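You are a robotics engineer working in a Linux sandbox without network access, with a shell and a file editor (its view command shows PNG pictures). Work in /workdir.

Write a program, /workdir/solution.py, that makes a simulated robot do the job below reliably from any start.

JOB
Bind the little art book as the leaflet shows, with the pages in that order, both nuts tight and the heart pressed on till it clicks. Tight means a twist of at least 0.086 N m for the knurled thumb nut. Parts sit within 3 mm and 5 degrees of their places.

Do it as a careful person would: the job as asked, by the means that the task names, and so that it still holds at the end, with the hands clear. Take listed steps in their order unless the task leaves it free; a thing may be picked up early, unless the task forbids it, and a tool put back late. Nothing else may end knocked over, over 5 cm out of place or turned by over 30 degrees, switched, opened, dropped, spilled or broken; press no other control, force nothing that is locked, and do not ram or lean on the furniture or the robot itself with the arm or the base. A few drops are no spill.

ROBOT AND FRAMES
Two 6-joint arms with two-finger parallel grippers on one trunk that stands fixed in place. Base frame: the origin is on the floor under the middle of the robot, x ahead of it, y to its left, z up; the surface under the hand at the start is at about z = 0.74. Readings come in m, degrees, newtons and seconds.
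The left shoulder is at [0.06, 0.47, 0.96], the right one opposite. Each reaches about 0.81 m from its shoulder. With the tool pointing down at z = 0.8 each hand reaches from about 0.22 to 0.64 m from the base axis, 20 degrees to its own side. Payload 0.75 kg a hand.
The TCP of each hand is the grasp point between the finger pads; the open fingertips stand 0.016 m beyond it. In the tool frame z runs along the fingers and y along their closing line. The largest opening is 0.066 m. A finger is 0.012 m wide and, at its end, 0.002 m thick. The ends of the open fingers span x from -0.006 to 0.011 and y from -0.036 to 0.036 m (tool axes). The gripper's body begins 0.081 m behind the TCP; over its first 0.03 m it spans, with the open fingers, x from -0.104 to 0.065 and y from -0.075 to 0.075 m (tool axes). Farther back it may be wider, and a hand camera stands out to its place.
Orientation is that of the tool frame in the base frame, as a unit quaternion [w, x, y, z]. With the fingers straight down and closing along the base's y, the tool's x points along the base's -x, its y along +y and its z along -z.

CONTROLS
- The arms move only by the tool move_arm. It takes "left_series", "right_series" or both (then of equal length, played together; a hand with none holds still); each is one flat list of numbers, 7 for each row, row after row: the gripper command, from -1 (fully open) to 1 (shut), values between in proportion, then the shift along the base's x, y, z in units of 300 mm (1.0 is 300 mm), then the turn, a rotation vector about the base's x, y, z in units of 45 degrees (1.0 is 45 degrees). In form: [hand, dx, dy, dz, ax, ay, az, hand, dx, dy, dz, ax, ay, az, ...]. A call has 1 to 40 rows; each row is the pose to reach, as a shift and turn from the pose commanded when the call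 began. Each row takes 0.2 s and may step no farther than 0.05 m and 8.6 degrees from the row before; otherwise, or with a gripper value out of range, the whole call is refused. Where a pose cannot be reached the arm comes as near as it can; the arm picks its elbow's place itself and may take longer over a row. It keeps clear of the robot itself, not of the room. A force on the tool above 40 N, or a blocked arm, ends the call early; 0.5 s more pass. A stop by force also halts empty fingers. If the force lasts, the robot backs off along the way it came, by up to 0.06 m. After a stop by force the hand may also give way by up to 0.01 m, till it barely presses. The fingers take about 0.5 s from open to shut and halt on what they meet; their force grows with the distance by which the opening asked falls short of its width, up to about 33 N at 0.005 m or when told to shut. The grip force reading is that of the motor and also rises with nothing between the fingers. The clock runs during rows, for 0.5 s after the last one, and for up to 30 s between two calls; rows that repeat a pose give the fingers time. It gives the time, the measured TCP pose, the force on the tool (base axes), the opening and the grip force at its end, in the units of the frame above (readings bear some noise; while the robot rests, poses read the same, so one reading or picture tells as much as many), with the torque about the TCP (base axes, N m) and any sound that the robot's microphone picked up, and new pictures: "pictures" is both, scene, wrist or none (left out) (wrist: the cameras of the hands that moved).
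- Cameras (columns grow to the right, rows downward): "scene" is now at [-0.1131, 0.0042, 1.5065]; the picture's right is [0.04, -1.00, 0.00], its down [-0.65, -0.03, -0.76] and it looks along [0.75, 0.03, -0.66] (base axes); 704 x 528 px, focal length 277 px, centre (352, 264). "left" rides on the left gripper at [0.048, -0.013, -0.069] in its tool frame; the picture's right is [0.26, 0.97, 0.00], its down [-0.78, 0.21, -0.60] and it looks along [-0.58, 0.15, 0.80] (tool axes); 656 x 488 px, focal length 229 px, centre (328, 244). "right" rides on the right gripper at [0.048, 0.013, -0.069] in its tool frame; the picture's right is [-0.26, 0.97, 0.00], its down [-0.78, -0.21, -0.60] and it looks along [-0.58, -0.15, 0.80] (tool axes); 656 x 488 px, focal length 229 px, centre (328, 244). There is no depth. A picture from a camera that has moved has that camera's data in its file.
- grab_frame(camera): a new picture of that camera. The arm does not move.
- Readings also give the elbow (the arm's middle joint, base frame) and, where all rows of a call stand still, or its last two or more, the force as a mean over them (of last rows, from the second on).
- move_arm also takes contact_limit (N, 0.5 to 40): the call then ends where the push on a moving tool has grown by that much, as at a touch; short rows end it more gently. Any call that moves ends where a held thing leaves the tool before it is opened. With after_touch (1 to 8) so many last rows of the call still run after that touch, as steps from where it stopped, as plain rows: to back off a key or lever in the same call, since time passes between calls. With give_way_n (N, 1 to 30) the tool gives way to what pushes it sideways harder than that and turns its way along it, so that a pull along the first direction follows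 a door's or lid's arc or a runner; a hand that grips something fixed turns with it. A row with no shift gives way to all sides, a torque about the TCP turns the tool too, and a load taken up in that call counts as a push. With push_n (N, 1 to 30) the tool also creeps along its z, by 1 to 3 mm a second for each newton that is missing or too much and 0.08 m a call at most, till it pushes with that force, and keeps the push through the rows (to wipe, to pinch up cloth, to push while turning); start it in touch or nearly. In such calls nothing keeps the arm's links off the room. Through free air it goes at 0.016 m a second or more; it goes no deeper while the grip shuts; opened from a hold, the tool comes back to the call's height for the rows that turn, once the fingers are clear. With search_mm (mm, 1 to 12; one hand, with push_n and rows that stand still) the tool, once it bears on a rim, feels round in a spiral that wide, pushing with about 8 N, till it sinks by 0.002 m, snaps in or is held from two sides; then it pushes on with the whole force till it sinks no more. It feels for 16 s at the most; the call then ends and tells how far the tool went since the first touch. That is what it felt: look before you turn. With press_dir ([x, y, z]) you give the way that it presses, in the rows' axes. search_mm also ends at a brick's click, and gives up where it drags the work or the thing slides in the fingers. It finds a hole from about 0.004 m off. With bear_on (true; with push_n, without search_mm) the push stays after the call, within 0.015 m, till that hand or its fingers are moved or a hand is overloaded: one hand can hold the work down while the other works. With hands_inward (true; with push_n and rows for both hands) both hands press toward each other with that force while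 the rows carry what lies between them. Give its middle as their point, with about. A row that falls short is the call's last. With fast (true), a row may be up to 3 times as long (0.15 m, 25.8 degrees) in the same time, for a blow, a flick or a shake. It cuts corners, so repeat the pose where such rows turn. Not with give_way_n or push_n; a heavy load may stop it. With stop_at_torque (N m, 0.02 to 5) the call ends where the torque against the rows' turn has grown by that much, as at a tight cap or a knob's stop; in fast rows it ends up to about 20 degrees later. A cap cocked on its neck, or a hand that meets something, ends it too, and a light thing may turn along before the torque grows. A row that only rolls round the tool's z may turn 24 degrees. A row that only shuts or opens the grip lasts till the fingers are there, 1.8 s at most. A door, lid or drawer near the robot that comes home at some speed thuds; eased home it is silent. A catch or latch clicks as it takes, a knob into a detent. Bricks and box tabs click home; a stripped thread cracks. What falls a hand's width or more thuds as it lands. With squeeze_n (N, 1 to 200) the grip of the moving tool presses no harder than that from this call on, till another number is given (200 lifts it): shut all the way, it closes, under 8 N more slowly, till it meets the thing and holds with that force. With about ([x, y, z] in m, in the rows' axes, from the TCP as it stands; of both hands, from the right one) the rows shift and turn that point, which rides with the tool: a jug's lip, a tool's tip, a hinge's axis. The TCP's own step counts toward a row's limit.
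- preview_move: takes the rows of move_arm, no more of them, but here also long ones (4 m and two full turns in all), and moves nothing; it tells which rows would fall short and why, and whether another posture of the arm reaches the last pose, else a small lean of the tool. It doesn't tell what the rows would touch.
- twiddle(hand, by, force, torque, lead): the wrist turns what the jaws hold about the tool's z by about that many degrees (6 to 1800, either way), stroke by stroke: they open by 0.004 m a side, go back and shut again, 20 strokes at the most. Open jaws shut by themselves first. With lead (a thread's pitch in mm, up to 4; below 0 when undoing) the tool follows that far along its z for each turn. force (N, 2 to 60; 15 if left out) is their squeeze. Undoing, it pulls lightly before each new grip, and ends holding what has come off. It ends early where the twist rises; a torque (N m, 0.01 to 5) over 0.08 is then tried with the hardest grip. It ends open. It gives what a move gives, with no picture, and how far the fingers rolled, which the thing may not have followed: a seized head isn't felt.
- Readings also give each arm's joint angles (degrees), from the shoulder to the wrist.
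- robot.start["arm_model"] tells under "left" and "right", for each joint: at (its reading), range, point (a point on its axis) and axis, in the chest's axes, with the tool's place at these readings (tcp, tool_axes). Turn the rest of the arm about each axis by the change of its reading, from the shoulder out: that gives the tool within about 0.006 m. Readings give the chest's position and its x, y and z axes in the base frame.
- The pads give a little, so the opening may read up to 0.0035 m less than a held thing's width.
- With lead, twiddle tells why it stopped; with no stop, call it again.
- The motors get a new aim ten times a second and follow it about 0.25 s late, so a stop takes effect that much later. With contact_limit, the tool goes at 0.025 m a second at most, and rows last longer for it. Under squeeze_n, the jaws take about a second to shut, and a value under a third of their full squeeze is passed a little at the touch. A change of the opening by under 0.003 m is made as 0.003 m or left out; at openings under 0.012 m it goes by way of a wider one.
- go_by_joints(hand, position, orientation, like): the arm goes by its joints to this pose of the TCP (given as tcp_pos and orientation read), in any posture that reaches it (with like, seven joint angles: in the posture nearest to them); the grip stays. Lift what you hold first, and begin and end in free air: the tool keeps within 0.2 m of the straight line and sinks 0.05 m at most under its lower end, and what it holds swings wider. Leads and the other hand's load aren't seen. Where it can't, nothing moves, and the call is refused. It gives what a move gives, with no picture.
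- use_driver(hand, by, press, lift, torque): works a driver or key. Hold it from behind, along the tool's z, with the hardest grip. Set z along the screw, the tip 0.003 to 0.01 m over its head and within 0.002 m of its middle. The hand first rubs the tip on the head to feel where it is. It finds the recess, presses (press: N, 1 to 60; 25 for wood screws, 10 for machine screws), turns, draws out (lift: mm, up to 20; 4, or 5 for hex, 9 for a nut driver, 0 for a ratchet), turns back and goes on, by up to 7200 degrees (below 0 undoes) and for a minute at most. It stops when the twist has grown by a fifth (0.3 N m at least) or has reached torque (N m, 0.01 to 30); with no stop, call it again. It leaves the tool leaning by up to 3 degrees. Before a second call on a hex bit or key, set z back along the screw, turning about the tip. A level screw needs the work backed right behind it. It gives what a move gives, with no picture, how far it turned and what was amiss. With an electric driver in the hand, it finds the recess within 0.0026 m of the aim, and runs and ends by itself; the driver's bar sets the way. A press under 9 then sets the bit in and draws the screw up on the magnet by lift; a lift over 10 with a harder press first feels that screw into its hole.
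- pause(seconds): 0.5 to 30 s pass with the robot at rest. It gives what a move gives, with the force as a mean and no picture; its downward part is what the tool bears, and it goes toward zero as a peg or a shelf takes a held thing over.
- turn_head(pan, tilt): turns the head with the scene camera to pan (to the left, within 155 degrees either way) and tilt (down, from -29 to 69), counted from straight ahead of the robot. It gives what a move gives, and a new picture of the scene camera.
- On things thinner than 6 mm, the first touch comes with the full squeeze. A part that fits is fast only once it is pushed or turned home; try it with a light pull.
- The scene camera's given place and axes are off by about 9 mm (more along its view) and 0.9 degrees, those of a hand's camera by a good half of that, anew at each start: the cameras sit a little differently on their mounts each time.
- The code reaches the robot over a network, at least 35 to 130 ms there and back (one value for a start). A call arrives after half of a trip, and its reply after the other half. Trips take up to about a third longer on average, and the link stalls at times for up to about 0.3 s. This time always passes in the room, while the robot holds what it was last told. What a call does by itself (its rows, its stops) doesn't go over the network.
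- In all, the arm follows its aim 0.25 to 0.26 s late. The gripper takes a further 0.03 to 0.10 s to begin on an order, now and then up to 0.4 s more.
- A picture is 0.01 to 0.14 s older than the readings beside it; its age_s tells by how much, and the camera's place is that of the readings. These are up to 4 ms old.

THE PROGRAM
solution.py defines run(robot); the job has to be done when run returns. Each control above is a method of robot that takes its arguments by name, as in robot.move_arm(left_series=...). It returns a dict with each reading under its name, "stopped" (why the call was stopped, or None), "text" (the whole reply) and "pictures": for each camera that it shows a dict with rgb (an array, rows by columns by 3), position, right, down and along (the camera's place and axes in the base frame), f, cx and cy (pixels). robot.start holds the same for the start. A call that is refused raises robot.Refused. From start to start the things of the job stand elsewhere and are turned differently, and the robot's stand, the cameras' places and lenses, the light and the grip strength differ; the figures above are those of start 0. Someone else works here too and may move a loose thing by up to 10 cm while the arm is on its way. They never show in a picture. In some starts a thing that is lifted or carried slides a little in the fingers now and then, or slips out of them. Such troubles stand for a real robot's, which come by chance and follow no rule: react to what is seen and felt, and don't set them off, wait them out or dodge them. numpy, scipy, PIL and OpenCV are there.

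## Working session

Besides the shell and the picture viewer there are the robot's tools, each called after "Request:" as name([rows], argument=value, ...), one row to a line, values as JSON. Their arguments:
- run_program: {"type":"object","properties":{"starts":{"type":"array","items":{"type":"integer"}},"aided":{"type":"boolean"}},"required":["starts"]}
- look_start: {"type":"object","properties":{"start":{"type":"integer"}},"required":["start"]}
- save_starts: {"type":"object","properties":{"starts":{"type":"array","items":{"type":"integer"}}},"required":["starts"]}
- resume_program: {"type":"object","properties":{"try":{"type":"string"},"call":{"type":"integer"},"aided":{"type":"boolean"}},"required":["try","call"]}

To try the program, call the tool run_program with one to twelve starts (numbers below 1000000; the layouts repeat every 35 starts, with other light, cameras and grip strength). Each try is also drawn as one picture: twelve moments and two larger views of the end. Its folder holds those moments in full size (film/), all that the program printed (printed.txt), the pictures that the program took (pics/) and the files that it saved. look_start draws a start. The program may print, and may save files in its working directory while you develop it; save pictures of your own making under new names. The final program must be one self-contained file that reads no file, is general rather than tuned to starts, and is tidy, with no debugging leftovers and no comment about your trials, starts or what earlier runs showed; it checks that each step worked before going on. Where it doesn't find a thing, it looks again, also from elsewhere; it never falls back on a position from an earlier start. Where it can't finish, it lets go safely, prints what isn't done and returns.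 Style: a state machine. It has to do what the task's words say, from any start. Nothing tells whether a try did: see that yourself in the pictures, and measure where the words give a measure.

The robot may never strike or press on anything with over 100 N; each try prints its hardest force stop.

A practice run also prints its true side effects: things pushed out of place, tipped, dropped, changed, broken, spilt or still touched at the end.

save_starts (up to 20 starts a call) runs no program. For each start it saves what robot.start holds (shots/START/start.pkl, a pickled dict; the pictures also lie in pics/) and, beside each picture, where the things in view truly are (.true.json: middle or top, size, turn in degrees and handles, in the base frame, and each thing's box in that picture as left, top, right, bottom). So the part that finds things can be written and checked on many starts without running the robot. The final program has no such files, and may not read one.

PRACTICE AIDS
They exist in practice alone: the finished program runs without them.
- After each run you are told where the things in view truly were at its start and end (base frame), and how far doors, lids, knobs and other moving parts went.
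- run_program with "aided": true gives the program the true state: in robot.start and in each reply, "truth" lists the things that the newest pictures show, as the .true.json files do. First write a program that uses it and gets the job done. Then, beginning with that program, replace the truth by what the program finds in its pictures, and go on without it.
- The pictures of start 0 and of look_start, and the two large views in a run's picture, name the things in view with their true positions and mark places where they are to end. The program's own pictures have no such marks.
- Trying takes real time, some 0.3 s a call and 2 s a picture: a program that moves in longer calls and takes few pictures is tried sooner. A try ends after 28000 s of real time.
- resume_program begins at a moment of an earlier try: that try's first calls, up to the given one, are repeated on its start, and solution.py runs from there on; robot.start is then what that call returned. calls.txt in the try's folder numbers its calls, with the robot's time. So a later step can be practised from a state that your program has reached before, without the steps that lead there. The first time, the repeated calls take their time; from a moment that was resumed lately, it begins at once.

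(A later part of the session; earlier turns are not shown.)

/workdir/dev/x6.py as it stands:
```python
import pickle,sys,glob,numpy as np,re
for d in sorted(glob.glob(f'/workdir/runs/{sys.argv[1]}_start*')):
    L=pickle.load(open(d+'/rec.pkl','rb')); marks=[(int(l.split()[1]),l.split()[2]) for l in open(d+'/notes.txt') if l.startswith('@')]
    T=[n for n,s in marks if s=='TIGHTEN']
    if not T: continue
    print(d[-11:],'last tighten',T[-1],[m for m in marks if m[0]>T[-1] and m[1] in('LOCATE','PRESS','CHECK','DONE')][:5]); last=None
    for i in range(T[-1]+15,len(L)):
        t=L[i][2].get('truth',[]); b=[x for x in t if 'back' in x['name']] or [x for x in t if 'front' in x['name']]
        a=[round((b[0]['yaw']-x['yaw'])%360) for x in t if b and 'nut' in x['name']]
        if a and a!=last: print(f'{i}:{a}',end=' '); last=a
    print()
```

Request:
run_program(starts=[70,73,77,78,80,81,85,86,87,89,110,114], aided=true)

```text
start 70: the program ran to its end; ended at 1607 s after 1098 calls; force stops 0; side effects: none; picture: runs/054_start70/film.png
truly, at the start (base frame, m): back cover middle [0.631, 0.186, 0.777], turned -95.0 degrees; painted page middle [0.528, 0.272, 0.756], turned -87.0 degrees; spacer strip middle [0.401, -0.226, 0.755], turned -89.0 degrees; painted page middle [0.424, 0.415, 0.756], turned -91.0 degrees; spacer strip middle [0.447, -0.225, 0.755], turned -89.0 degrees; painted page middle [0.536, -0.078, 0.756], turned -87.0 degrees; spacer strip middle [0.493, -0.224, 0.755], turned -89.0 degrees; painted page middle [0.624, 0.42, 0.756], turned -91.0 degrees; spacer strip middle [0.539, -0.223, 0.755], turned -89.0 degrees; painted page middle [0.436, -0.08, 0.756], turned -87.0 degrees; spacer strip middle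 [0.585, -0.221, 0.755], turned -89.0 degrees; painted page middle [0.428, 0.27, 0.756], turned -91.0 degrees; spacer strip middle [0.631, -0.22, 0.755], turned -89.0 degrees; painted page middle [0.524, 0.417, 0.756], turned -87.0 degrees; spacer strip middle [0.677, -0.219, 0.755], turned -89.0 degrees; front cover middle [0.636, -0.075, 0.757], turned -89.0 degrees
truly, at the end (base frame, m): back cover middle [0.453, 0.145, 0.777], turned -87.0 degrees; painted page middle [0.452, 0.145, 0.755], turned -87.0 degrees; painted page middle [0.453, 0.145, 0.762], turned -87.0 degrees; spacer strip middle [0.458, 0.023, 0.748], turned -179.0 degrees; painted page middle [0.453, 0.145, 0.768], turned -87.0 degrees; painted page middle [0.453, 0.144, 0.774], turned -87.0 degrees; painted page middle [0.452, 0.145, 0.781], turned -87.0 degrees; painted page middle [0.453, 0.144, 0.787], turned -87.0 degrees; painted page middle [0.454, 0.146, 0.794], turned -87.0 degrees; front cover middle [0.636, -0.074, 0.757], turned -89.0 degrees; knurled thumb nut middle [0.531, 0.214, 0.752], turned 121.0 degrees; knurled thumb nut middle [0.532, 0.172, 0.752], turned 138.0 degrees; resin heart middle [0.533, 0.115, 0.751], turned -98.0 degrees
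No hand can take the spacer where it lies. Not done: spacer, front cover, nut, nut, heart.

start 73: the program ran to its end; ended at 2494 s after 1616 calls; force stops 0; side effects: none; picture: runs/054_start73/film.png
truly, at the start (base frame, m): back cover middle [0.418, 0.041, 0.777], turned -106.0 degrees; painted page middle [0.434, 0.214, 0.756], turned -87.0 degrees; spacer strip middle [0.304, -0.283, 0.755], turned -89.0 degrees; painted page middle [0.331, 0.357, 0.756], turned -91.0 degrees; spacer strip middle [0.35, -0.283, 0.755], turned -89.0 degrees; painted page middle [0.44, -0.136, 0.756], turned -87.0 degrees; spacer strip middle [0.396, -0.282, 0.755], turned -89.0 degrees; painted page middle [0.531, 0.361, 0.756], turned -91.0 degrees; spacer strip middle [0.442, -0.281, 0.755], turned -89.0 degrees; painted page middle [0.34, -0.138, 0.756], turned -87.0 degrees; spacer strip middle [0.488, -0.28, 0.755], turned -89.0 degrees; painted page middle [0.334, 0.212, 0.756], turned -91.0 degrees; spacer strip middle [0.534, -0.279, 0.755], turned -89.0 degrees; painted page middle [0.431, 0.359, 0.756], turned -87.0 degrees; spacer strip middle [0.58, -0.279, 0.755], turned -89.0 degrees; front cover middle [0.54, -0.134, 0.757], turned -89.0 degrees
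truly, at the end (base frame, m): front cover middle [0.321, 0.056, 0.801], turned -118.0 degrees; knurled thumb nut middle [0.355, 0.078, 0.806], turned 4.0 degrees; knurled thumb nut middle [0.322, 0.014, 0.806], turned 157.0 degrees; resin heart middle [0.314, 0.06, 0.806], turned -118.0 degrees
The book is bound.

start 77: the program ran to its end; ended at 2327 s after 1674 calls; force stops 0; side effects: none; picture: runs/054_start77/film.png
truly, at the start (base frame, m): back cover middle [0.375, 0.269, 0.777], turned -82.0 degrees; painted page middle [0.388, 0.425, 0.756], turned -90.0 degrees; spacer strip middle [0.237, -0.066, 0.755], turned -92.0 degrees; painted page middle [0.292, 0.572, 0.756], turned -94.0 degrees; spacer strip middle [0.283, -0.068, 0.755], turned -92.0 degrees; painted page middle [0.379, 0.075, 0.756], turned -90.0 degrees; spacer strip middle [0.329, -0.069, 0.755], turned -92.0 degrees; painted page middle [0.492, 0.567, 0.756], turned -94.0 degrees; spacer strip middle [0.375, -0.07, 0.755], turned -92.0 degrees; painted page middle [0.279, 0.078, 0.756], turned -90.0 degrees; spacer strip middle [0.421, -0.071, 0.755], turned -92.0 degrees; painted page middle [0.288, 0.428, 0.756], turned -94.0 degrees; spacer strip middle [0.467, -0.072, 0.755], turned -92.0 degrees; painted page middle [0.392, 0.57, 0.756], turned -90.0 degrees; spacer strip middle [0.513, -0.074, 0.755], turned -92.0 degrees; front cover middle [0.479, 0.072, 0.757], turned -92.0 degrees
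truly, at the end (base frame, m): front cover middle [0.367, 0.282, 0.801], turned -95.0 degrees; knurled thumb nut middle [0.389, 0.316, 0.806], turned -32.0 degrees; knurled thumb nut middle [0.384, 0.244, 0.806], turned 135.0 degrees; resin heart middle [0.359, 0.283, 0.806], turned -95.0 degrees; binding board middle [0.384, 0.25, 0.746], turned -92.0 degrees
The book is bound.

start 78: the program ran to its end; ended at 2460 s after 1660 calls; force stops 0; side effects: none; picture: runs/054_start78/film.png
truly, at the start (base frame, m): back cover middle [0.555, 0.109, 0.777], turned 158.0 degrees; painted page middle [0.466, 0.333, 0.756], turned -88.0 degrees; spacer strip middle [0.325, -0.161, 0.755], turned -90.0 degrees; painted page middle [0.367, 0.479, 0.756], turned -92.0 degrees; spacer strip middle [0.371, -0.162, 0.755], turned -90.0 degrees; painted page middle [0.464, -0.017, 0.756], turned -88.0 degrees; spacer strip middle [0.417, -0.162, 0.755], turned -90.0 degrees; painted page middle [0.567, 0.477, 0.756], turned -92.0 degrees; spacer strip middle [0.463, -0.162, 0.755], turned -90.0 degrees; painted page middle [0.364, -0.016, 0.756], turned -88.0 degrees; spacer strip middle [0.509, -0.163, 0.755], turned -90.0 degrees; painted page middle [0.366, 0.334, 0.756], turned -92.0 degrees; spacer strip middle [0.555, -0.163, 0.755], turned -90.0 degrees; painted page middle [0.467, 0.478, 0.756], turned -88.0 degrees; spacer strip middle [0.601, -0.163, 0.755], turned -90.0 degrees; front cover middle [0.564, -0.018, 0.757], turned -90.0 degrees
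truly, at the end (base frame, m): front cover middle [0.341, 0.116, 0.801], turned -112.0 degrees; knurled thumb nut middle [0.347, 0.075, 0.806], turned 127.0 degrees; knurled thumb nut middle [0.372, 0.142, 0.806], turned -173.0 degrees; resin heart middle [0.334, 0.119, 0.806], turned -112.0 degrees
The book is bound.

start 80: the program ran to its end; ended at 2679 s after 1851 calls; force stops 0; side effects: none; picture: runs/054_start80/film.png
truly, at the start (base frame, m): back cover middle [0.574, 0.009, 0.777], turned -129.0 degrees; painted page middle [0.43, 0.207, 0.756], turned -89.0 degrees; spacer strip middle [0.281, -0.285, 0.755], turned -91.0 degrees; painted page middle [0.334, 0.354, 0.756], turned -93.0 degrees; spacer strip middle [0.327, -0.286, 0.755], turned -91.0 degrees; painted page middle [0.422, -0.143, 0.756], turned -89.0 degrees; spacer strip middle [0.373, -0.287, 0.755], turned -91.0 degrees; painted page middle [0.533, 0.349, 0.756], turned -93.0 degrees; spacer strip middle [0.419, -0.288, 0.755], turned -91.0 degrees; painted page middle [0.322, -0.141, 0.756], turned -89.0 degrees; spacer strip middle [0.465, -0.289, 0.755], turned -91.0 degrees; painted page middle [0.33, 0.209, 0.756], turned -93.0 degrees; spacer strip middle [0.51, -0.29, 0.755], turned -91.0 degrees; painted page middle [0.433, 0.352, 0.756], turned -89.0 degrees; spacer strip middle [0.556, -0.291, 0.755], turned -91.0 degrees; front cover middle [0.522, -0.145, 0.757], turned -91.0 degrees
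truly, at the end (base frame, m): front cover middle [0.297, 0.056, 0.801], turned -117.0 degrees; knurled thumb nut middle [0.298, 0.015, 0.806], turned 150.0 degrees; knurled thumb nut middle [0.33, 0.079, 0.806], turned 52.0 degrees; resin heart middle [0.29, 0.06, 0.806], turned -118.0 degrees
The book is bound.

start 81: the program ran to its end; ended at 2586 s after 1721 calls; force stops 0; side effects: none; picture: runs/054_start81/film.png
truly, at the start (base frame, m): back cover middle [0.533, 0.157, 0.777], turned 13.0 degrees; painted page middle [0.386, 0.229, 0.756], turned -89.0 degrees; spacer strip middle [0.241, -0.264, 0.755], turned -91.0 degrees; painted page middle [0.288, 0.376, 0.756], turned -93.0 degrees; spacer strip middle [0.287, -0.264, 0.755], turned -91.0 degrees; painted page middle [0.381, -0.121, 0.756], turned -89.0 degrees; spacer strip middle [0.333, -0.265, 0.755], turned -91.0 degrees; painted page middle [0.488, 0.373, 0.756], turned -93.0 degrees; spacer strip middle [0.379, -0.266, 0.755], turned -91.0 degrees; painted page middle [0.281, -0.119, 0.756], turned -89.0 degrees; spacer strip middle [0.425, -0.266, 0.755], turned -91.0 degrees; painted page middle [0.286, 0.231, 0.756], turned -93.0 degrees; spacer strip middle [0.471, -0.267, 0.755], turned -91.0 degrees; painted page middle [0.388, 0.374, 0.756], turned -89.0 degrees; spacer strip middle [0.517, -0.267, 0.755], turned -91.0 degrees; front cover middle [0.481, -0.122, 0.757], turned -91.0 degrees
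truly, at the end (base frame, m): front cover middle [0.265, 0.039, 0.801], turned -120.0 degrees; knurled thumb nut middle [0.264, -0.002, 0.806], turned 23.0 degrees; knurled thumb nut middle [0.299, 0.061, 0.806], turned -55.0 degrees; resin heart middle [0.258, 0.043, 0.806], turned -120.0 degrees
The book is bound.

start 85: the program ran to its end; ended at 2446 s after 1674 calls; force stops 0; side effects: none; picture: runs/054_start85/film.png
truly, at the start (base frame, m): back cover middle [0.522, 0.206, 0.777], turned 175.0 degrees; painted page middle [0.394, 0.326, 0.756], turned -91.0 degrees; spacer strip middle [0.232, -0.161, 0.755], turned -93.0 degrees; painted page middle [0.302, 0.476, 0.756], turned -95.0 degrees; spacer strip middle [0.278, -0.163, 0.755], turned -93.0 degrees; painted page middle [0.377, -0.023, 0.756], turned -91.0 degrees; spacer strip middle [0.323, -0.166, 0.755], turned -93.0 degrees; painted page middle [0.502, 0.466, 0.756], turned -95.0 degrees; spacer strip middle [0.369, -0.168, 0.755], turned -93.0 degrees; painted page middle [0.277, -0.018, 0.756], turned -91.0 degrees; spacer strip middle [0.415, -0.17, 0.755], turned -93.0 degrees; painted page middle [0.295, 0.331, 0.756], turned -95.0 degrees; spacer strip middle [0.461, -0.173, 0.755], turned -93.0 degrees; painted page middle [0.402, 0.471, 0.756], turned -91.0 degrees; spacer strip middle [0.507, -0.175, 0.755], turned -93.0 degrees; front cover middle [0.477, -0.028, 0.757], turned -93.0 degrees
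truly, at the end (base frame, m): front cover middle [0.257, 0.12, 0.801], turned -116.0 degrees; knurled thumb nut middle [0.259, 0.078, 0.806], turned 166.0 degrees; knurled thumb nut middle [0.29, 0.143, 0.806], turned -150.0 degrees; resin heart middle [0.25, 0.123, 0.806], turned -116.0 degrees
The book is bound.

start 86: the program ran to its end; ended at 2474 s after 1662 calls; force stops 0; side effects: none; picture: runs/054_start86/film.png
truly, at the start (base frame, m): back cover middle [0.526, 0.179, 0.777], turned -143.0 degrees; painted page middle [0.387, 0.369, 0.756], turned -84.0 degrees; spacer strip middle [0.279, -0.134, 0.755], turned -86.0 degrees; painted page middle [0.278, 0.507, 0.756], turned -88.0 degrees; spacer strip middle [0.325, -0.131, 0.755], turned -86.0 degrees; painted page middle [0.408, 0.019, 0.756], turned -84.0 degrees; spacer strip middle [0.371, -0.128, 0.755], turned -86.0 degrees; painted page middle [0.478, 0.519, 0.756], turned -88.0 degrees; spacer strip middle [0.417, -0.125, 0.755], turned -86.0 degrees; painted page middle [0.308, 0.013, 0.756], turned -84.0 degrees; spacer strip middle [0.463, -0.123, 0.755], turned -86.0 degrees; painted page middle [0.287, 0.362, 0.756], turned -88.0 degrees; spacer strip middle [0.509, -0.12, 0.755], turned -86.0 degrees; painted page middle [0.378, 0.513, 0.756], turned -84.0 degrees; spacer strip middle [0.555, -0.117, 0.755], turned -86.0 degrees; front cover middle [0.508, 0.025, 0.757], turned -86.0 degrees
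truly, at the end (base frame, m): front cover middle [0.266, 0.158, 0.801], turned -110.0 degrees; knurled thumb nut middle [0.273, 0.116, 0.806], turned 149.0 degrees; knurled thumb nut middle [0.296, 0.185, 0.806], turned -165.0 degrees; resin heart middle [0.259, 0.16, 0.806], turned -110.0 degrees; binding board middle [0.397, 0.194, 0.746], turned -87.0 degrees
The book is bound.

start 87: the program ran to its end; ended at 4904 s after 4827 calls; force stops 0; side effects: none; picture: runs/054_start87/film.png
truly, at the start (base frame, m): back cover middle [0.569, 0.348, 0.777], turned -172.0 degrees; painted page middle [0.446, 0.414, 0.756], turned -89.0 degrees; spacer strip middle [0.299, -0.079, 0.755], turned -91.0 degrees; painted page middle [0.348, 0.56, 0.756], turned -93.0 degrees; spacer strip middle [0.345, -0.08, 0.755], turned -91.0 degrees; painted page middle [0.439, 0.064, 0.756], turned -89.0 degrees; spacer strip middle [0.391, -0.08, 0.755], turned -91.0 degrees; painted page middle [0.548, 0.557, 0.756], turned -93.0 degrees; spacer strip middle [0.437, -0.081, 0.755], turned -91.0 degrees; painted page middle [0.339, 0.066, 0.756], turned -89.0 degrees; spacer strip middle [0.483, -0.082, 0.755], turned -91.0 degrees; painted page middle [0.346, 0.416, 0.756], turned -93.0 degrees; spacer strip middle [0.529, -0.083, 0.755], turned -91.0 degrees; painted page middle [0.448, 0.559, 0.756], turned -89.0 degrees; spacer strip middle [0.575, -0.084, 0.755], turned -91.0 degrees; front cover middle [0.539, 0.062, 0.757], turned -91.0 degrees
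truly, at the end (base frame, m): back cover middle [0.42, 0.267, 0.777], turned -93.0 degrees; painted page middle [0.419, 0.267, 0.755], turned -94.0 degrees; spacer strip middle [0.439, 0.265, 0.756], turned -94.0 degrees; painted page middle [0.419, 0.267, 0.761], turned -94.0 degrees; painted page middle [0.419, 0.267, 0.768], turned -94.0 degrees; painted page middle [0.42, 0.267, 0.774], turned -94.0 degrees; painted page middle [0.42, 0.267, 0.781], turned -93.0 degrees; painted page middle [0.42, 0.267, 0.787], turned -93.0 degrees; painted page middle [0.419, 0.267, 0.793], turned -93.0 degrees; front cover middle [0.42, 0.266, 0.801], turned -92.0 degrees; knurled thumb nut middle [0.467, 0.285, 0.752], turned 165.0 degrees; knurled thumb nut middle [0.471, 0.326, 0.752], turned 22.0 degrees; resin heart middle [0.296, 0.277, 0.751], turned -142.0 degrees; binding board middle [0.444, 0.238, 0.746], turned -91.0 degrees
The work does not get on (the nut does not go over the post). Not done: nut, nut, heart.

start 89: the program ran to its end; ended at 2767 s after 2259 calls; force stops 0; side effects: none; picture: runs/054_start89/film.png
truly, at the start (base frame, m): back cover middle [0.503, 0.22, 0.777], turned -78.0 degrees; painted page middle [0.446, 0.385, 0.756], turned -89.0 degrees; spacer strip middle [0.301, -0.108, 0.755], turned -91.0 degrees; painted page middle [0.348, 0.531, 0.756], turned -93.0 degrees; spacer strip middle [0.347, -0.109, 0.755], turned -91.0 degrees; painted page middle [0.441, 0.035, 0.756], turned -89.0 degrees; spacer strip middle [0.393, -0.11, 0.755], turned -91.0 degrees; painted page middle [0.548, 0.528, 0.756], turned -93.0 degrees; spacer strip middle [0.439, -0.11, 0.755], turned -91.0 degrees; painted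 page middle [0.341, 0.036, 0.756], turned -89.0 degrees; spacer strip middle [0.485, -0.111, 0.755], turned -91.0 degrees; painted page middle [0.346, 0.386, 0.756], turned -93.0 degrees; spacer strip middle [0.531, -0.112, 0.755], turned -91.0 degrees; painted page middle [0.448, 0.53, 0.756], turned -89.0 degrees; spacer strip middle [0.577, -0.112, 0.755], turned -91.0 degrees; front cover middle [0.541, 0.033, 0.757], turned -91.0 degrees
truly, at the end (base frame, m): back cover middle [0.26, 0.314, 0.775], turned 124.0 degrees; front cover middle [0.258, 0.314, 0.799], turned 123.0 degrees; knurled thumb nut middle [0.261, 0.273, 0.804], turned -28.0 degrees; knurled thumb nut middle [0.345, 0.258, 0.752], turned -75.0 degrees; resin heart middle [0.506, 0.316, 0.751], turned -27.0 degrees; binding board middle [0.443, 0.21, 0.746], turned -91.0 degrees
The work does not get on (the nut has missed the post). Not done: nut, heart.

start 110: the program ran to its end; ended at 1495 s after 1032 calls; force stops 0; side effects: none; picture: runs/054_start110/film.png
truly, at the start (base frame, m): back cover middle [0.539, 0.111, 0.777], turned 144.0 degrees; painted page middle [0.43, 0.296, 0.756], turned -90.0 degrees; spacer strip middle [0.276, -0.195, 0.755], turned -92.0 degrees; painted page middle [0.335, 0.444, 0.756], turned -94.0 degrees; spacer strip middle [0.322, -0.196, 0.755], turned -92.0 degrees; painted page middle [0.419, -0.054, 0.756], turned -90.0 degrees; spacer strip middle [0.368, -0.198, 0.755], turned -92.0 degrees; painted page middle [0.535, 0.437, 0.756], turned -94.0 degrees; spacer strip middle [0.414, -0.199, 0.755], turned -92.0 degrees; painted page middle [0.319, -0.051, 0.756], turned -90.0 degrees; spacer strip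 middle [0.46, -0.201, 0.755], turned -92.0 degrees; painted page middle [0.33, 0.299, 0.756], turned -94.0 degrees; spacer strip middle [0.506, -0.202, 0.755], turned -92.0 degrees; painted page middle [0.435, 0.441, 0.756], turned -90.0 degrees; spacer strip middle [0.552, -0.204, 0.755], turned -92.0 degrees; front cover middle [0.519, -0.057, 0.757], turned -92.0 degrees
truly, at the end (base frame, m): back cover middle [0.29, 0.062, 0.777], turned -92.0 degrees; painted page middle [0.289, 0.062, 0.755], turned -92.0 degrees; spacer strip middle [0.276, -0.195, 0.755], turned -92.0 degrees; painted page middle [0.289, 0.063, 0.762], turned -92.0 degrees; painted page middle [0.289, 0.062, 0.768], turned -92.0 degrees; painted page middle [0.289, 0.063, 0.774], turned -92.0 degrees; painted page middle [0.29, 0.062, 0.781], turned -92.0 degrees; painted page middle [0.29, 0.062, 0.787], turned -91.0 degrees; painted page middle [0.289, 0.063, 0.794], turned -92.0 degrees; front cover middle [0.519, -0.057, 0.757], turned -92.0 degrees; knurled thumb nut middle [0.522, 0.243, 0.752], turned -91.0 degrees; knurled thumb nut middle [0.309, 0.181, 0.752], turned 138.0 degrees; resin heart middle [0.303, 0.145, 0.751], turned 90.0 degrees
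The spacer cannot be found. Not done: spacer, front cover, nut, nut, heart.

start 114: the program ran to its end; ended at 2454 s after 1713 calls; force stops 0; side effects: none; picture: runs/054_start114/film.png
truly, at the start (base frame, m): back cover middle [0.443, 0.082, 0.777], turned -146.0 degrees; painted page middle [0.434, 0.213, 0.756], turned -90.0 degrees; spacer strip middle [0.278, -0.276, 0.755], turned -92.0 degrees; painted page middle [0.339, 0.362, 0.756], turned -94.0 degrees; spacer strip middle [0.324, -0.278, 0.755], turned -92.0 degrees; painted page middle [0.421, -0.136, 0.756], turned -90.0 degrees; spacer strip middle [0.37, -0.28, 0.755], turned -92.0 degrees; painted page middle [0.539, 0.355, 0.756], turned -94.0 degrees; spacer strip middle [0.415, -0.281, 0.755], turned -92.0 degrees; painted page middle [0.321, -0.133, 0.756], turned -90.0 degrees; spacer strip middle [0.461, -0.283, 0.755], turned -92.0 degrees; painted page middle [0.334, 0.217, 0.756], turned -94.0 degrees; spacer strip middle [0.507, -0.285, 0.755], turned -92.0 degrees; painted page middle [0.439, 0.358, 0.756], turned -90.0 degrees; spacer strip middle [0.553, -0.286, 0.755], turned -92.0 degrees; front cover middle [0.521, -0.14, 0.757], turned -92.0 degrees
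truly, at the end (base frame, m): front cover middle [0.296, 0.076, 0.801], turned -112.0 degrees; knurled thumb nut middle [0.327, 0.101, 0.806], turned -179.0 degrees; knurled thumb nut middle [0.3, 0.035, 0.806], turned 144.0 degrees; resin heart middle [0.289, 0.079, 0.806], turned -113.0 degrees
The book is bound.
```

```bash
cd /workdir; for s in 70 110; do echo == $s; grep -n "PLAN\|SETBACK\|lost\|searched\|SOUND\|site" runs/054_start$s/notes.txt | grep -v "^[0-9]*:@" | cut -c1-200 | tail -22; done; tail -40 runs/054_start70/notes.txt | cut -c1-200
```

```text
== 70
298:PLAN pink page left BIND [490.14  34.99 748.3 ] [471.16 146.13 770.5 ] 4.38
330:PLAN spacer right SET_DOWN [ 533.08 -220.42  757.  ] [430.39  23.57 749.8 ] 8.05
354:PLAN spacer left BIND [430.39  23.57 749.8 ] [471.46 146.84 774.5 ] 3.6
390:PLAN orange page left BIND [617.68 422.8  755.5 ] [470.94 147.49 777.  ] 0.09
426:PLAN spacer right SET_DOWN [ 441.1  -222.45  757.  ] [450.39  24.05 749.8 ] 8.62
450:PLAN spacer left BIND [450.39  24.05 749.8 ] [470.37 148.47 781.  ] 3.86
474:SETBACK PICK Setback('the fingers do not get round the spacer') 
480:  searched 0.12 5 []
485:PLAN heart left SET_DOWN [398.11  68.67 757.19] [530.61 115.58 756.3 ] 0.73
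509:PLAN spacer right SET_DOWN [ 579.   -219.39  757.  ] [409.45  63.08 749.8 ] 8.23
533:PLAN spacer left BIND [409.45  63.08 749.8 ] [470.11 147.47 781.  ] 3.15
569:PLAN yellow page left BIND [430.31 -76.9  755.38] [470.67 148.09 783.5 ] 0.74
605:PLAN spacer right SET_DOWN [ 624.95 -218.3   757.  ] [412.8  -78.03 756.8 ] 1.65
641:PLAN spacer left BIND [412.8  -78.03 756.8 ] [470.57 149.15 787.5 ] 0.59
671:PLAN green page left BIND [421.74 272.68 755.5 ] [469.07 149.17 790.  ] 0.01
707:PLAN spacer right DRAG [ 670.76 -217.21  757.  ] [ 580.78 -219.4   757.  ] 3.97
720:PLAN spacer right SET_DOWN [ 580.78 -219.4   756.38] [412.8  -78.03 756.8 ] 0.74
725:  searched 0.12 7 []
730:PLAN spacer right SET_DOWN [ 589.74 -217.52  756.39] [412.8  -78.03 756.8 ] 0.83
754:PLAN spacer left BIND [412.8  -78.03 756.8 ] [469.31 148.57 794.  ] 0.6
784:PLAN red page left BIND [517.95 420.24 755.5 ] [466.28 149.39 796.5 ] 0.0
823:  searched 0.12 5 []
== 110
233:  searched 0.12 5 []
238:PLAN back cover left BIND [530.72 111.66 750.63] [321.17  73.   751.92] 0.49
264:PLAN blue page left BIND [426.55 295.68 755.34] [321.34  73.03 756.58] 0.01
295:PLAN spacer right BIND [ 453.76 -200.7   757.  ] [320.02  73.78 761.5 ] 0.05
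329:PLAN purple page left BIND [331.8  444.09 755.5 ] [318.41  67.09 764.  ] 0.06
360:PLAN spacer right BIND [ 499.77 -202.5   757.  ] [316.7   68.13 768.  ] 0.01
420:PLAN pink page right BIND [413.74 -53.87 754.75] [313.47  67.7  770.5 ] 0.0
450:PLAN spacer right BIND [ 315.88 -195.48  757.  ] [313.52  67.91 774.5 ] 0.07
480:PLAN orange page left BIND [531.99 436.66 755.5 ] [310.84  66.49 777.  ] 0.02
510:PLAN spacer right BIND [ 407.78 -198.98  757.  ] [309.85  66.18 781.  ] 0.0
559:PLAN yellow page right BIND [313.49 -50.39 754.54] [305.85  65.84 783.5 ] 0.0
602:PLAN spacer right BIND [ 361.82 -197.21  757.  ] [304.93  62.94 787.5 ] 0.0
645:PLAN green page left BIND [326.58 299.03 755.11] [304.82  62.77 790.  ] 0.0
693:PLAN spacer right BIND [ 545.65 -204.25  757.  ] [304.85  62.56 794.  ] 0.0
735:PLAN red page left BIND [431.85 440.39 755.5 ] [304.92  62.31 796.5 ] 0.0
753:SETBACK THREAD Setback('a move was cut short: stopped in row 15 (left hand): the held thing left the tool; the commanded pose is now the measured one') 
759:  searched 0.12 5 []
764:PLAN red page left BIND [255.64 143.12 770.89] [304.93  61.86 796.5 ] 1.17
806:PLAN spacer right BIND [ 269.36 -190.96  757.91] [304.93  61.98 800.5 ] 0.31
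816:  searched 0.12 7 ['spacer']
855:  searched 0.25 11 ['spacer']
909:  searched 0.9 31 ['spacer']
      home 0.7 [-1.31 -1.49 -7.34]
      home 0.35 [-1.03 -0.17 -4.23]
      home 0.25 [ 0.29 -0.19 -0.38]
      home 0.25 [ 0.29 -0.19 -0.38]
    homed left 1.6 [ 0.29 -0.19 -0.38] [-0.02  0.32  0.01]
  sunk -0.89 [0.41 0.42 0.89]
  gripped 57.3 13.1
  lifted 57.3
@ 1051 THREAD 1129
  in hand 73 0.91 [ 0.01  0.12 -2.66 -0.02 -0.14 -0.01]
  beside 80.95 [-36.  30.  20.] 30.0
  in hand 68 0.85 [-0.15  0.21 -2.53  0.09  0.04  0.  ]
  posts [0.82 1.  ] [ 0.37 -0.16 -0.53] -0.12
      home 1.5 [ -3.31  -3.29 -14.3 ]
      home 0.7 [-1.93 -0.76 -7.95]
      home 0.35 [-0.54 -0.77 -3.9 ]
      home 0.25 [ 0.17  0.04 -1.4 ]
      home 0.25 [1.32 0.29 1.05]
    homed left 2.0 [1.32 0.29 1.05] [-0.09 -0.23  0.1 ]
      home 1.5 [ -3.44  -3.02 -13.17]
      home 0.7 [-1.23 -0.93 -8.03]
      home 0.35 [-0.46 -0.55 -4.16]
      home 0.25 [-0.18 -0.52 -1.39]
      home 0.25 [0.11 0.21 0.33]
    homed left 2.0 [0.11 0.21 0.33] [ 0.1  -0.21  0.3 ]
  threaded [ 1.   -0.65  4.14] -0.13 [-1.1  0.7  5.9]
@ 1073 SEAT 1152
  seated 81 0.88 [-0.22  0.64 -1.75] [0.48 0.6  0.13]
  posts [0.88 0.53] [-0.22 -0.03 -0.93] 0.38
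@ 1075 PLAN 1153
@ 1075 SEARCH 1154
   examine heart 3 60 0.67 [3.08] [530.2  118.26 756.21] [  2.33   0.71 -98.63]
   examine spacer 3 207 0.91 [6.59 3.51] [452.05  25.69 749.6 ] [-1.71 -0.1   1.27]
  searched 0.12 5 []
@ 1091 LOCATE 1169
   examine red page 2 140 0.85 [2.5  1.87] [467.8  149.27 791.53] [ -0.83  -0.18 -87.16]
  located [ 0.64  0.07 -1.97] [-0.22  0.82 -0.43]
@ 1097 PLAN 1176
@ 1097 FINISH 1177
@ 1098 DONE 1179
```

```bash
cd /workdir; cat dev/v1.py; for s in runs/054_start*; do echo $s stops $(grep -c "STOPPED.*reach" $s/notes.txt) tests $(grep -c "  test" $s/notes.txt) setbacks $(grep -c SETBACK $s/notes.txt) probes $(grep -c "  probe" $s/notes.txt); done; python3 dev/x6.py 054 | cut -c1-200
```

```text
from m1 import *
from drive import checkpoint
import book; book.log=lambda *a: print(*[np.round(x, 2) if isinstance(x, (np.ndarray, float, np.floating)) else x for x in a])
def at(run,call,state=None):
    """job at a checkpoint with a Player that goes on from there"""
    import glob; run=glob.glob(f'/workdir/runs/{run}*')[0].split('/')[-1]
    P=Player(f'/workdir/runs/{run}'); cks=pickle.load(open(f'/workdir/runs/{run}/ck.pkl','rb')); base=cks[-1][0]-len(P.log)+1
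    base=int(open(f'/workdir/runs/{run}/base').read()) if os.path.exists(f'/workdir/runs/{run}/base') else 0
    P.i=call-base; P.base=base; job,st=checkpoint(run,call,P,state); return job,st,P
def views(job,P,a,b):
    arms={x.side:x for x in job.arms}; V={}
    for i,(n,kw,r) in enumerate(P.log):
        if 'left_grip_width' in r and i+P.base<=b:
            for x in job.arms: x.opening=r[x.side+'_grip_width']
        if a<=i+P.base<=b and n=='grab_frame' and kw['camera']!='scene': V[i+P.base]=View(P.get(i)['pictures'][kw['camera']],arms[kw['camera']])
    return V
def truth(P,i,*names): return [t for t in P.log[i-P.base][2].get('truth',[]) if any(n in t['name'] for n in names)]
import os
runs/054_start110 stops 0 tests 0 setbacks 5 probes 0
runs/054_start114 stops 0 tests 7 setbacks 0 probes 9
runs/054_start70 stops 0 tests 0 setbacks 1 probes 0
runs/054_start73 stops 0 tests 7 setbacks 0 probes 4
runs/054_start77 stops 0 tests 7 setbacks 0 probes 7
runs/054_start78 stops 1 tests 7 setbacks 2 probes 4
runs/054_start80 stops 0 tests 8 setbacks 1 probes 5
runs/054_start81 stops 0 tests 8 setbacks 0 probes 4
runs/054_start85 stops 0 tests 9 setbacks 1 probes 4
runs/054_start86 stops 0 tests 7 setbacks 1 probes 5
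runs/054_start87 stops 0 tests 0 setbacks 21 probes 260
runs/054_start89 stops 0 tests 5 setbacks 25 probes 35
54_start114 last tighten 1628 [(1660, 'LOCATE'), (1681, 'PRESS'), (1707, 'CHECK'), (1713, 'DONE')]
1643:[63, 104] 1650:[62, 104] 1653:[64, 104] 1654:[67, 104] 1656:[68, 104] 1657:[68, 105] 1658:[67, 104] 
054_start73 last tighten 1538 [(1570, 'LOCATE'), (1591, 'PRESS'), (1609, 'CHECK'), (1616, 'DONE')]
1553:[237, 86] 1562:[236, 86] 1563:[239, 86] 1564:[240, 86] 1573:[239, 85] 1602:[238, 85] 
054_start77 last tighten 1589 [(1621, 'LOCATE'), (1647, 'PRESS'), (1667, 'CHECK'), (1674, 'DONE')]
1604:[293, 131] 1614:[296, 131] 1615:[298, 131] 1619:[298, 130] 1621:[298, 131] 1624:[297, 130] 1649:[298, 131] 1671:[297, 130] 
054_start78 last tighten 1580 [(1613, 'LOCATE'), (1635, 'PRESS'), (1653, 'CHECK'), (1660, 'DONE')]
1595:[123, 58] 1603:[122, 58] 1605:[123, 59] 1606:[123, 61] 1607:[123, 64] 1608:[122, 63] 1609:[123, 63] 1610:[123, 64] 1611:[123, 63] 1612:[122, 62] 1616:[121, 61] 1638:[122, 62] 1657:[121, 61] 
054_start80 last tighten 1772 [(1805, 'LOCATE'), (1828, 'PRESS'), (1844, 'CHECK'), (1851, 'DONE')]
1787:[94, 187] 1798:[94, 190] 1799:[94, 192] 1808:[93, 191] 1815:[94] 1827:[93] 1830:[93, 191] 1848:[94, 192] 1850:[93, 191] 
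054_start81 last tighten 1636 [(1670, 'LOCATE'), (1692, 'PRESS'), (1714, 'CHECK'), (1721, 'DONE')]
1651:[219, 291] 1664:[219, 292] 1665:[219, 295] 1666:[219, 297] 1673:[218, 296] 1694:[219, 297] 1706:[218, 296] 1718:[217, 295] 
054_start85 last tighten 1585 [(1619, 'LOCATE'), (1642, 'PRESS'), (1668, 'CHECK'), (1674, 'DONE')]
1600:[79, 32] 1609:[79, 33] 1612:[80, 33] 1614:[80, 36] 1616:[79, 36] 1617:[80, 36] 1618:[79, 36] 1624:[78, 35] 1644:[79, 36] 1662:[79, 35] 1673:[78, 34] 
054_start86 last tighten 1576 [(1608, 'LOCATE'), (1629, 'PRESS'), (1656, 'CHECK'), (1662, 'DONE')]
1591:[103, 53] 1601:[103, 56] 1603:[103, 57] 1604:[103, 56] 1607:[103, 57] 1608:[103, 56] 1611:[102, 55] 1618:[56] 1632:[103, 56] 1655:[102, 56] 1661:[101, 55] 
054_start87 last tighten 1619 [(1640, 'LOCATE'), (1680, 'LOCATE'), (1722, 'LOCATE'), (2344, 'LOCATE'), (2959, 'LOCATE')]

054_start89 last tighten 1518 [(1551, 'LOCATE'), (1683, 'LOCATE'), (1785, 'LOCATE'), (1881, 'LOCATE'), (1977, 'LOCATE')]
1533:[154, 212] 1542:[153, 211] 1543:[154, 211] 1544:[157, 211] 1545:[157, 210] 1546:[158, 210] 1547:[158, 209] 1548:[158, 207] 1549:[158, 205] 1550:[155, 204] 1551:[153, 204] 1561:[204] 1574:[203] 15
```

```bash
cd /workdir; sed -n 804,935p runs/054_start110/notes.txt | cut -c1-170 | grep -v "home " | head -70; grep -n "examine spacer" runs/054_start110/notes.txt | head -20 | cut -c1-170
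```

```text
  posts [0.53 0.76] [ 0.35 -0.22 -1.52] -0.37
@ 936 PLAN 1038
PLAN spacer right BIND [ 269.36 -190.96  757.91] [304.93  61.98 800.5 ] 0.31
@ 936 LOOK 1038
   examine spacer 2 120 0.88 [10.54  0.37] [ 270.25 -193.48  756.55] [ 1.16  0.26 87.91]
@ 942 SEARCH 1044
   examine spacer 6 306 0.82 [11.14  0.96] [ 270.22 -193.51  756.71] [-0.14 -0.05 87.95]
   examine spacer 2 29 0.27 [0.12 0.41] [425.94 -24.42 753.6 ] [ 2.21 -0.75 -1.93]
   examine spacer 6 306 0.82 [11.14  0.96] [ 270.22 -193.51  756.71] [-0.14 -0.05 87.95]
   examine spacer 2 29 0.27 [0.12 0.41] [425.94 -24.42 753.6 ] [ 2.21 -0.75 -1.93]
   examine spacer 6 282 0.7 [10.77  0.9 ] [ 270.17 -193.62  757.3 ] [ 0.67  0.38 87.92]
   examine spacer 6 345 0.85 [11.23  0.9 ] [ 270.18 -193.56  757.  ] [ 1.09 -0.   87.9 ]
  searched 0.12 7 ['spacer']
   examine spacer 3 64 0.32 [0.34 2.1 ] [ 298.41 -540.58  738.03] [-1.83  1.93 -3.38]
   examine spacer 6 306 0.82 [11.14  0.96] [ 270.22 -193.51  756.71] [-0.14 -0.05 87.95]
   examine spacer 5 109 0.32 [0.43 2.5 ] [ 521.56 -545.54  734.87] [ 4.76  0.06 -0.48]
   examine spacer 5 103 0.33 [0.39 2.27] [ 403.57 -543.35  736.64] [-0.97  0.11 -0.61]
   examine spacer 2 34 0.23 [0.17 0.77] [ 222.55 -519.6   750.28] [ 0.43 -1.72  1.69]
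   examine spacer 4 6 0.03 [0.65 0.1 ] [232.54  95.92 744.12] [-1.13  0.44 89.51]
   examine spacer 2 34 0.3 [0.06 0.42] [420.68 -24.36 753.77] [ 2.84 -0.71 -2.01]
   examine spacer 5 109 0.32 [0.43 2.5 ] [ 521.56 -545.54  734.87] [ 4.76  0.06 -0.48]
   examine spacer 3 76 0.34 [0.47 2.32] [ 315.89 -542.85  736.47] [-0.45  0.8  -1.69]
   examine spacer 3 64 0.32 [0.34 2.1 ] [ 298.41 -540.58  738.03] [-1.83  1.93 -3.38]
   examine spacer 6 306 0.82 [11.14  0.96] [ 270.22 -193.51  756.71] [-0.14 -0.05 87.95]
   examine spacer 5 109 0.32 [0.43 2.5 ] [ 521.56 -545.54  734.87] [ 4.76  0.06 -0.48]
   examine spacer 5 103 0.33 [0.39 2.27] [ 403.57 -543.35  736.64] [-0.97  0.11 -0.61]
   examine spacer 2 34 0.23 [0.17 0.77] [ 222.55 -519.6   750.28] [ 0.43 -1.72  1.69]
   examine spacer 4 6 0.03 [0.65 0.1 ] [232.54  95.92 744.12] [-1.13  0.44 89.51]
   examine spacer 3 48 0.34 [0.19 0.43] [430.62 -24.51 753.18] [ 1.42 -0.4  -2.04]
   examine spacer 5 109 0.32 [0.43 2.5 ] [ 521.56 -545.54  734.87] [ 4.76  0.06 -0.48]
   examine spacer 3 76 0.34 [0.47 2.32] [ 315.89 -542.85  736.47] [-0.45  0.8  -1.69]
   examine spacer 3 31 0.24 [1.08 2.67] [590.22  82.24 796.06] [ -2.75  -3.35 102.17]
   examine spacer 3 36 0.16 [0.53 2.41] [ 565.71 -463.97  793.4 ] [-0.24  0.23 -0.28]
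   examine spacer 3 14 0.06 [0.47 2.25] [ 372.11 -451.96  794.35] [-0.51 -0.55 10.74]
   examine spacer 2 31 0.3 [0.73 2.35] [599.46 -29.17 796.85] [-3.69 -1.3  97.25]
   examine spacer 4 14 0.06 [0.35 1.65] [ 290.19 -454.07  793.85] [-1.03  0.61 12.11]
   examine spacer 6 282 0.7 [10.77  0.9 ] [ 270.17 -193.62  757.3 ] [ 0.67  0.38 87.92]
   examine spacer 1 5 0.1 [0.21 0.17] [236.01  65.09 795.5 ] [-0.   -0.   89.66]
   examine spacer 3 36 0.27 [1.44 2.48] [595.98  83.44 793.18] [ -7.54 -11.   117.02]
   examine spacer 2 24 0.23 [0.78 2.26] [600.47 -24.3  796.32] [-5.52  2.89 91.09]
   examine spacer 2 33 0.22 [1.19 2.14] [549.92  96.93 817.95] [-4.55  1.97 90.64]
   examine spacer 1 26 0.34 [0.21 3.25] [578.8    3.44 806.96] [-5.48 -0.09 95.32]
   examine spacer 3 32 0.14 [0.51 2.39] [ 541.79 -449.79  803.15] [-0.27  0.15 -0.63]
   examine spacer 3 28 0.12 [2.55 2.12] [ 378.78 -438.07  799.97] [-5.05 -0.82  0.5 ]
   examine spacer 3 24 0.15 [0.07 1.72] [ 284.98 -425.61  805.17] [-0.04  0.42 -1.28]
   examine spacer 1 3 0.07 [0.27 0.25] [236.58  75.09 805.5 ] [ 0.    0.01 88.43]
   examine spacer 2 26 0.17 [2.11 0.87] [541.85  83.83 806.19] [-0.81 -5.62 74.72]
   examine spacer 2 33 0.22 [1.19 2.14] [549.92  96.93 817.95] [-4.55  1.97 90.64]
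   examine spacer 1 26 0.34 [0.21 3.25] [578.8    3.44 806.96] [-5.48 -0.09 95.32]
   examine spacer 2 22 0.14 [1.85 1.55] [597.43 118.33 804.43] [-2.92 -1.17 65.13]
   examine spacer 1 14 0.18 [0.56 2.47] [594.56  45.26 804.72] [ 1.49  1.19 65.98]
  searched 0.25 11 ['spacer']
   examine red page 4 222 0.69 [2.5  1.81] [304.24  62.08 791.63] [ -0.05   0.11 -91.92]
   examine front cover 5 153 0.51 [2.46 1.86 1.87 1.82] [532.41 -58.49 756.67] [  0.92  -0.4  -92.42]
   examine nut 6 157 0.82 [3.12] [518.82 241.83 757.4 ] [ 0.3   5.45 17.26]
   examine nut 6 121 0.63 [2.24] [304.69 181.32 757.04] [-1.14 -1.8  17.18]
   examine heart 5 6 0.04 [0.14] [343.36 114.77 756.64] [ 4.05 -2.05 51.65]
   examine spacer 6 316 0.85 [11.18  0.96] [ 270.23 -193.5   756.68] [ 0.47  0.   87.93]
   examine spacer 4 116 0.38 [0.6 2.8] [ 670.03 -542.71  736.28] [ 4.94 -0.2  -0.2 ]
   examine spacer 5 112 0.37 [0.66 2.67] [ 545.45 -542.94  735.79] [ 5.62 -0.1  -0.09]
   examine spacer 6 140 0.34 [0.7  2.56] [ 475.76 -544.43  735.06] [ 6.28 -0.15 -0.06]
   examine spacer 4 85 0.31 [0.48 2.74] [ 365.59 -543.58  735.75] [ 2.25 -0.7   0.76]
   examine spacer 4 71 0.29 [0.27 1.61] [ 268.57 -536.02  740.61] [-1.57  4.01 -6.34]
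   examine spacer 3 8 0.04 [0.29 0.09] [233.06  70.   754.  ] [ 0.   -0.   89.63]
   examine spacer 2 53 0.35 [0.29 3.46] [682.16  42.35 748.31] [-5.93 -2.06 98.07]
   examine spacer 4 119 0.39 [0.57 2.82] [ 676.46 -542.51  736.24] [ 6.03 -0.3  -0.02]
   examine spacer 3 78 0.41 [0.47 3.13] [ 877.89 -528.05  742.44] [ -0.4   -2.06 166.96]
   examine heart 6 108 0.58 [2.85] [296.34 145.46 756.34] [ 0.28  0.72 90.03]
   examine spacer 6 316 0.85 [11.18  0.96] [ 270.23 -193.5   756.68] [ 0.47  0.   87.93]
   examine spacer 4 116 0.38 [0.6 2.8] [ 670.03 -542.71  736.28] [ 4.94 -0.2  -0.2 ]
1:   examine spacer 6 347 0.92 [11.48  1.37] [ 453.42 -199.86  756.18] [ 0.39 -0.17 87.92]
2:   examine spacer 6 367 0.94 [9.83 1.78] [ 499.35 -201.56  756.23] [-0.67 -0.25 87.89]
3:   examine spacer 6 371 0.93 [10.16  0.99] [ 269.69 -192.81  756.65] [ 1.22 -0.12 87.81]
4:   examine spacer 6 356 0.92 [11.14  1.09] [ 315.63 -194.34  757.14] [-1.09 -0.22 87.77]
5:   examine spacer 6 318 0.93 [8.97 1.4 ] [ 407.36 -197.97  756.39] [-0.1  -0.21 87.83]
6:   examine spacer 6 340 0.93 [10.28  1.52] [ 361.45 -196.11  756.48] [ 0.97 -0.11 87.87]
7:   examine spacer 6 127 0.33 [0.68 1.71] [660.7    5.02 762.11] [-10.71  -5.71 103.27]
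8:   examine spacer 6 328 0.91 [7.85 2.45] [ 545.27 -203.08  756.08] [-0.22 -0.18 87.81]
9:   examine spacer 6 202 0.49 [0.43 2.07] [ 699.18 -120.96  748.16] [-28.03   0.53  94.87]
10:   examine spacer 6 103 0.33 [0.19 2.59] [661.87 168.35 753.66] [-10.32  -8.15  84.7 ]
11:   examine spacer 6 36 0.14 [0.5  0.08] [230.44  59.25 740.23] [-1.8  -0.63 89.48]
12:   examine spacer 6 96 0.26 [1.04 0.09] [234.53 299.96 750.44] [-21.29  -0.35  89.62]
13:   examine spacer 6 125 0.32 [0.38 0.35] [517.35  76.13 746.82] [  0.27  -0.14 144.16]
14:   examine spacer 6 367 0.94 [9.83 1.78] [ 499.35 -201.56  756.23] [-0.67 -0.25 87.89]
15:   examine spacer 6 328 0.91 [7.85 2.45] [ 545.27 -203.08  756.08] [-0.22 -0.18 87.81]
16:   examine spacer 6 103 0.33 [0.19 2.59] [661.87 168.35 753.66] [-10.32  -8.15  84.7 ]
17:   examine spacer 6 347 0.92 [11.48  1.37] [ 453.42 -199.86  756.18] [ 0.39 -0.17 87.92]
18:   examine spacer 6 239 0.52 [0.7  2.39] [ 704.72 -147.4   746.42] [-30.27  -0.33  95.84]
19:   examine spacer 6 136 0.35 [0.25 1.76] [670.77  10.22 755.59] [-10.3  -11.73 113.53]
20:   examine spacer 6 340 0.93 [10.28  1.52] [ 361.45 -196.11  756.48] [ 0.97 -0.11 87.87]
```

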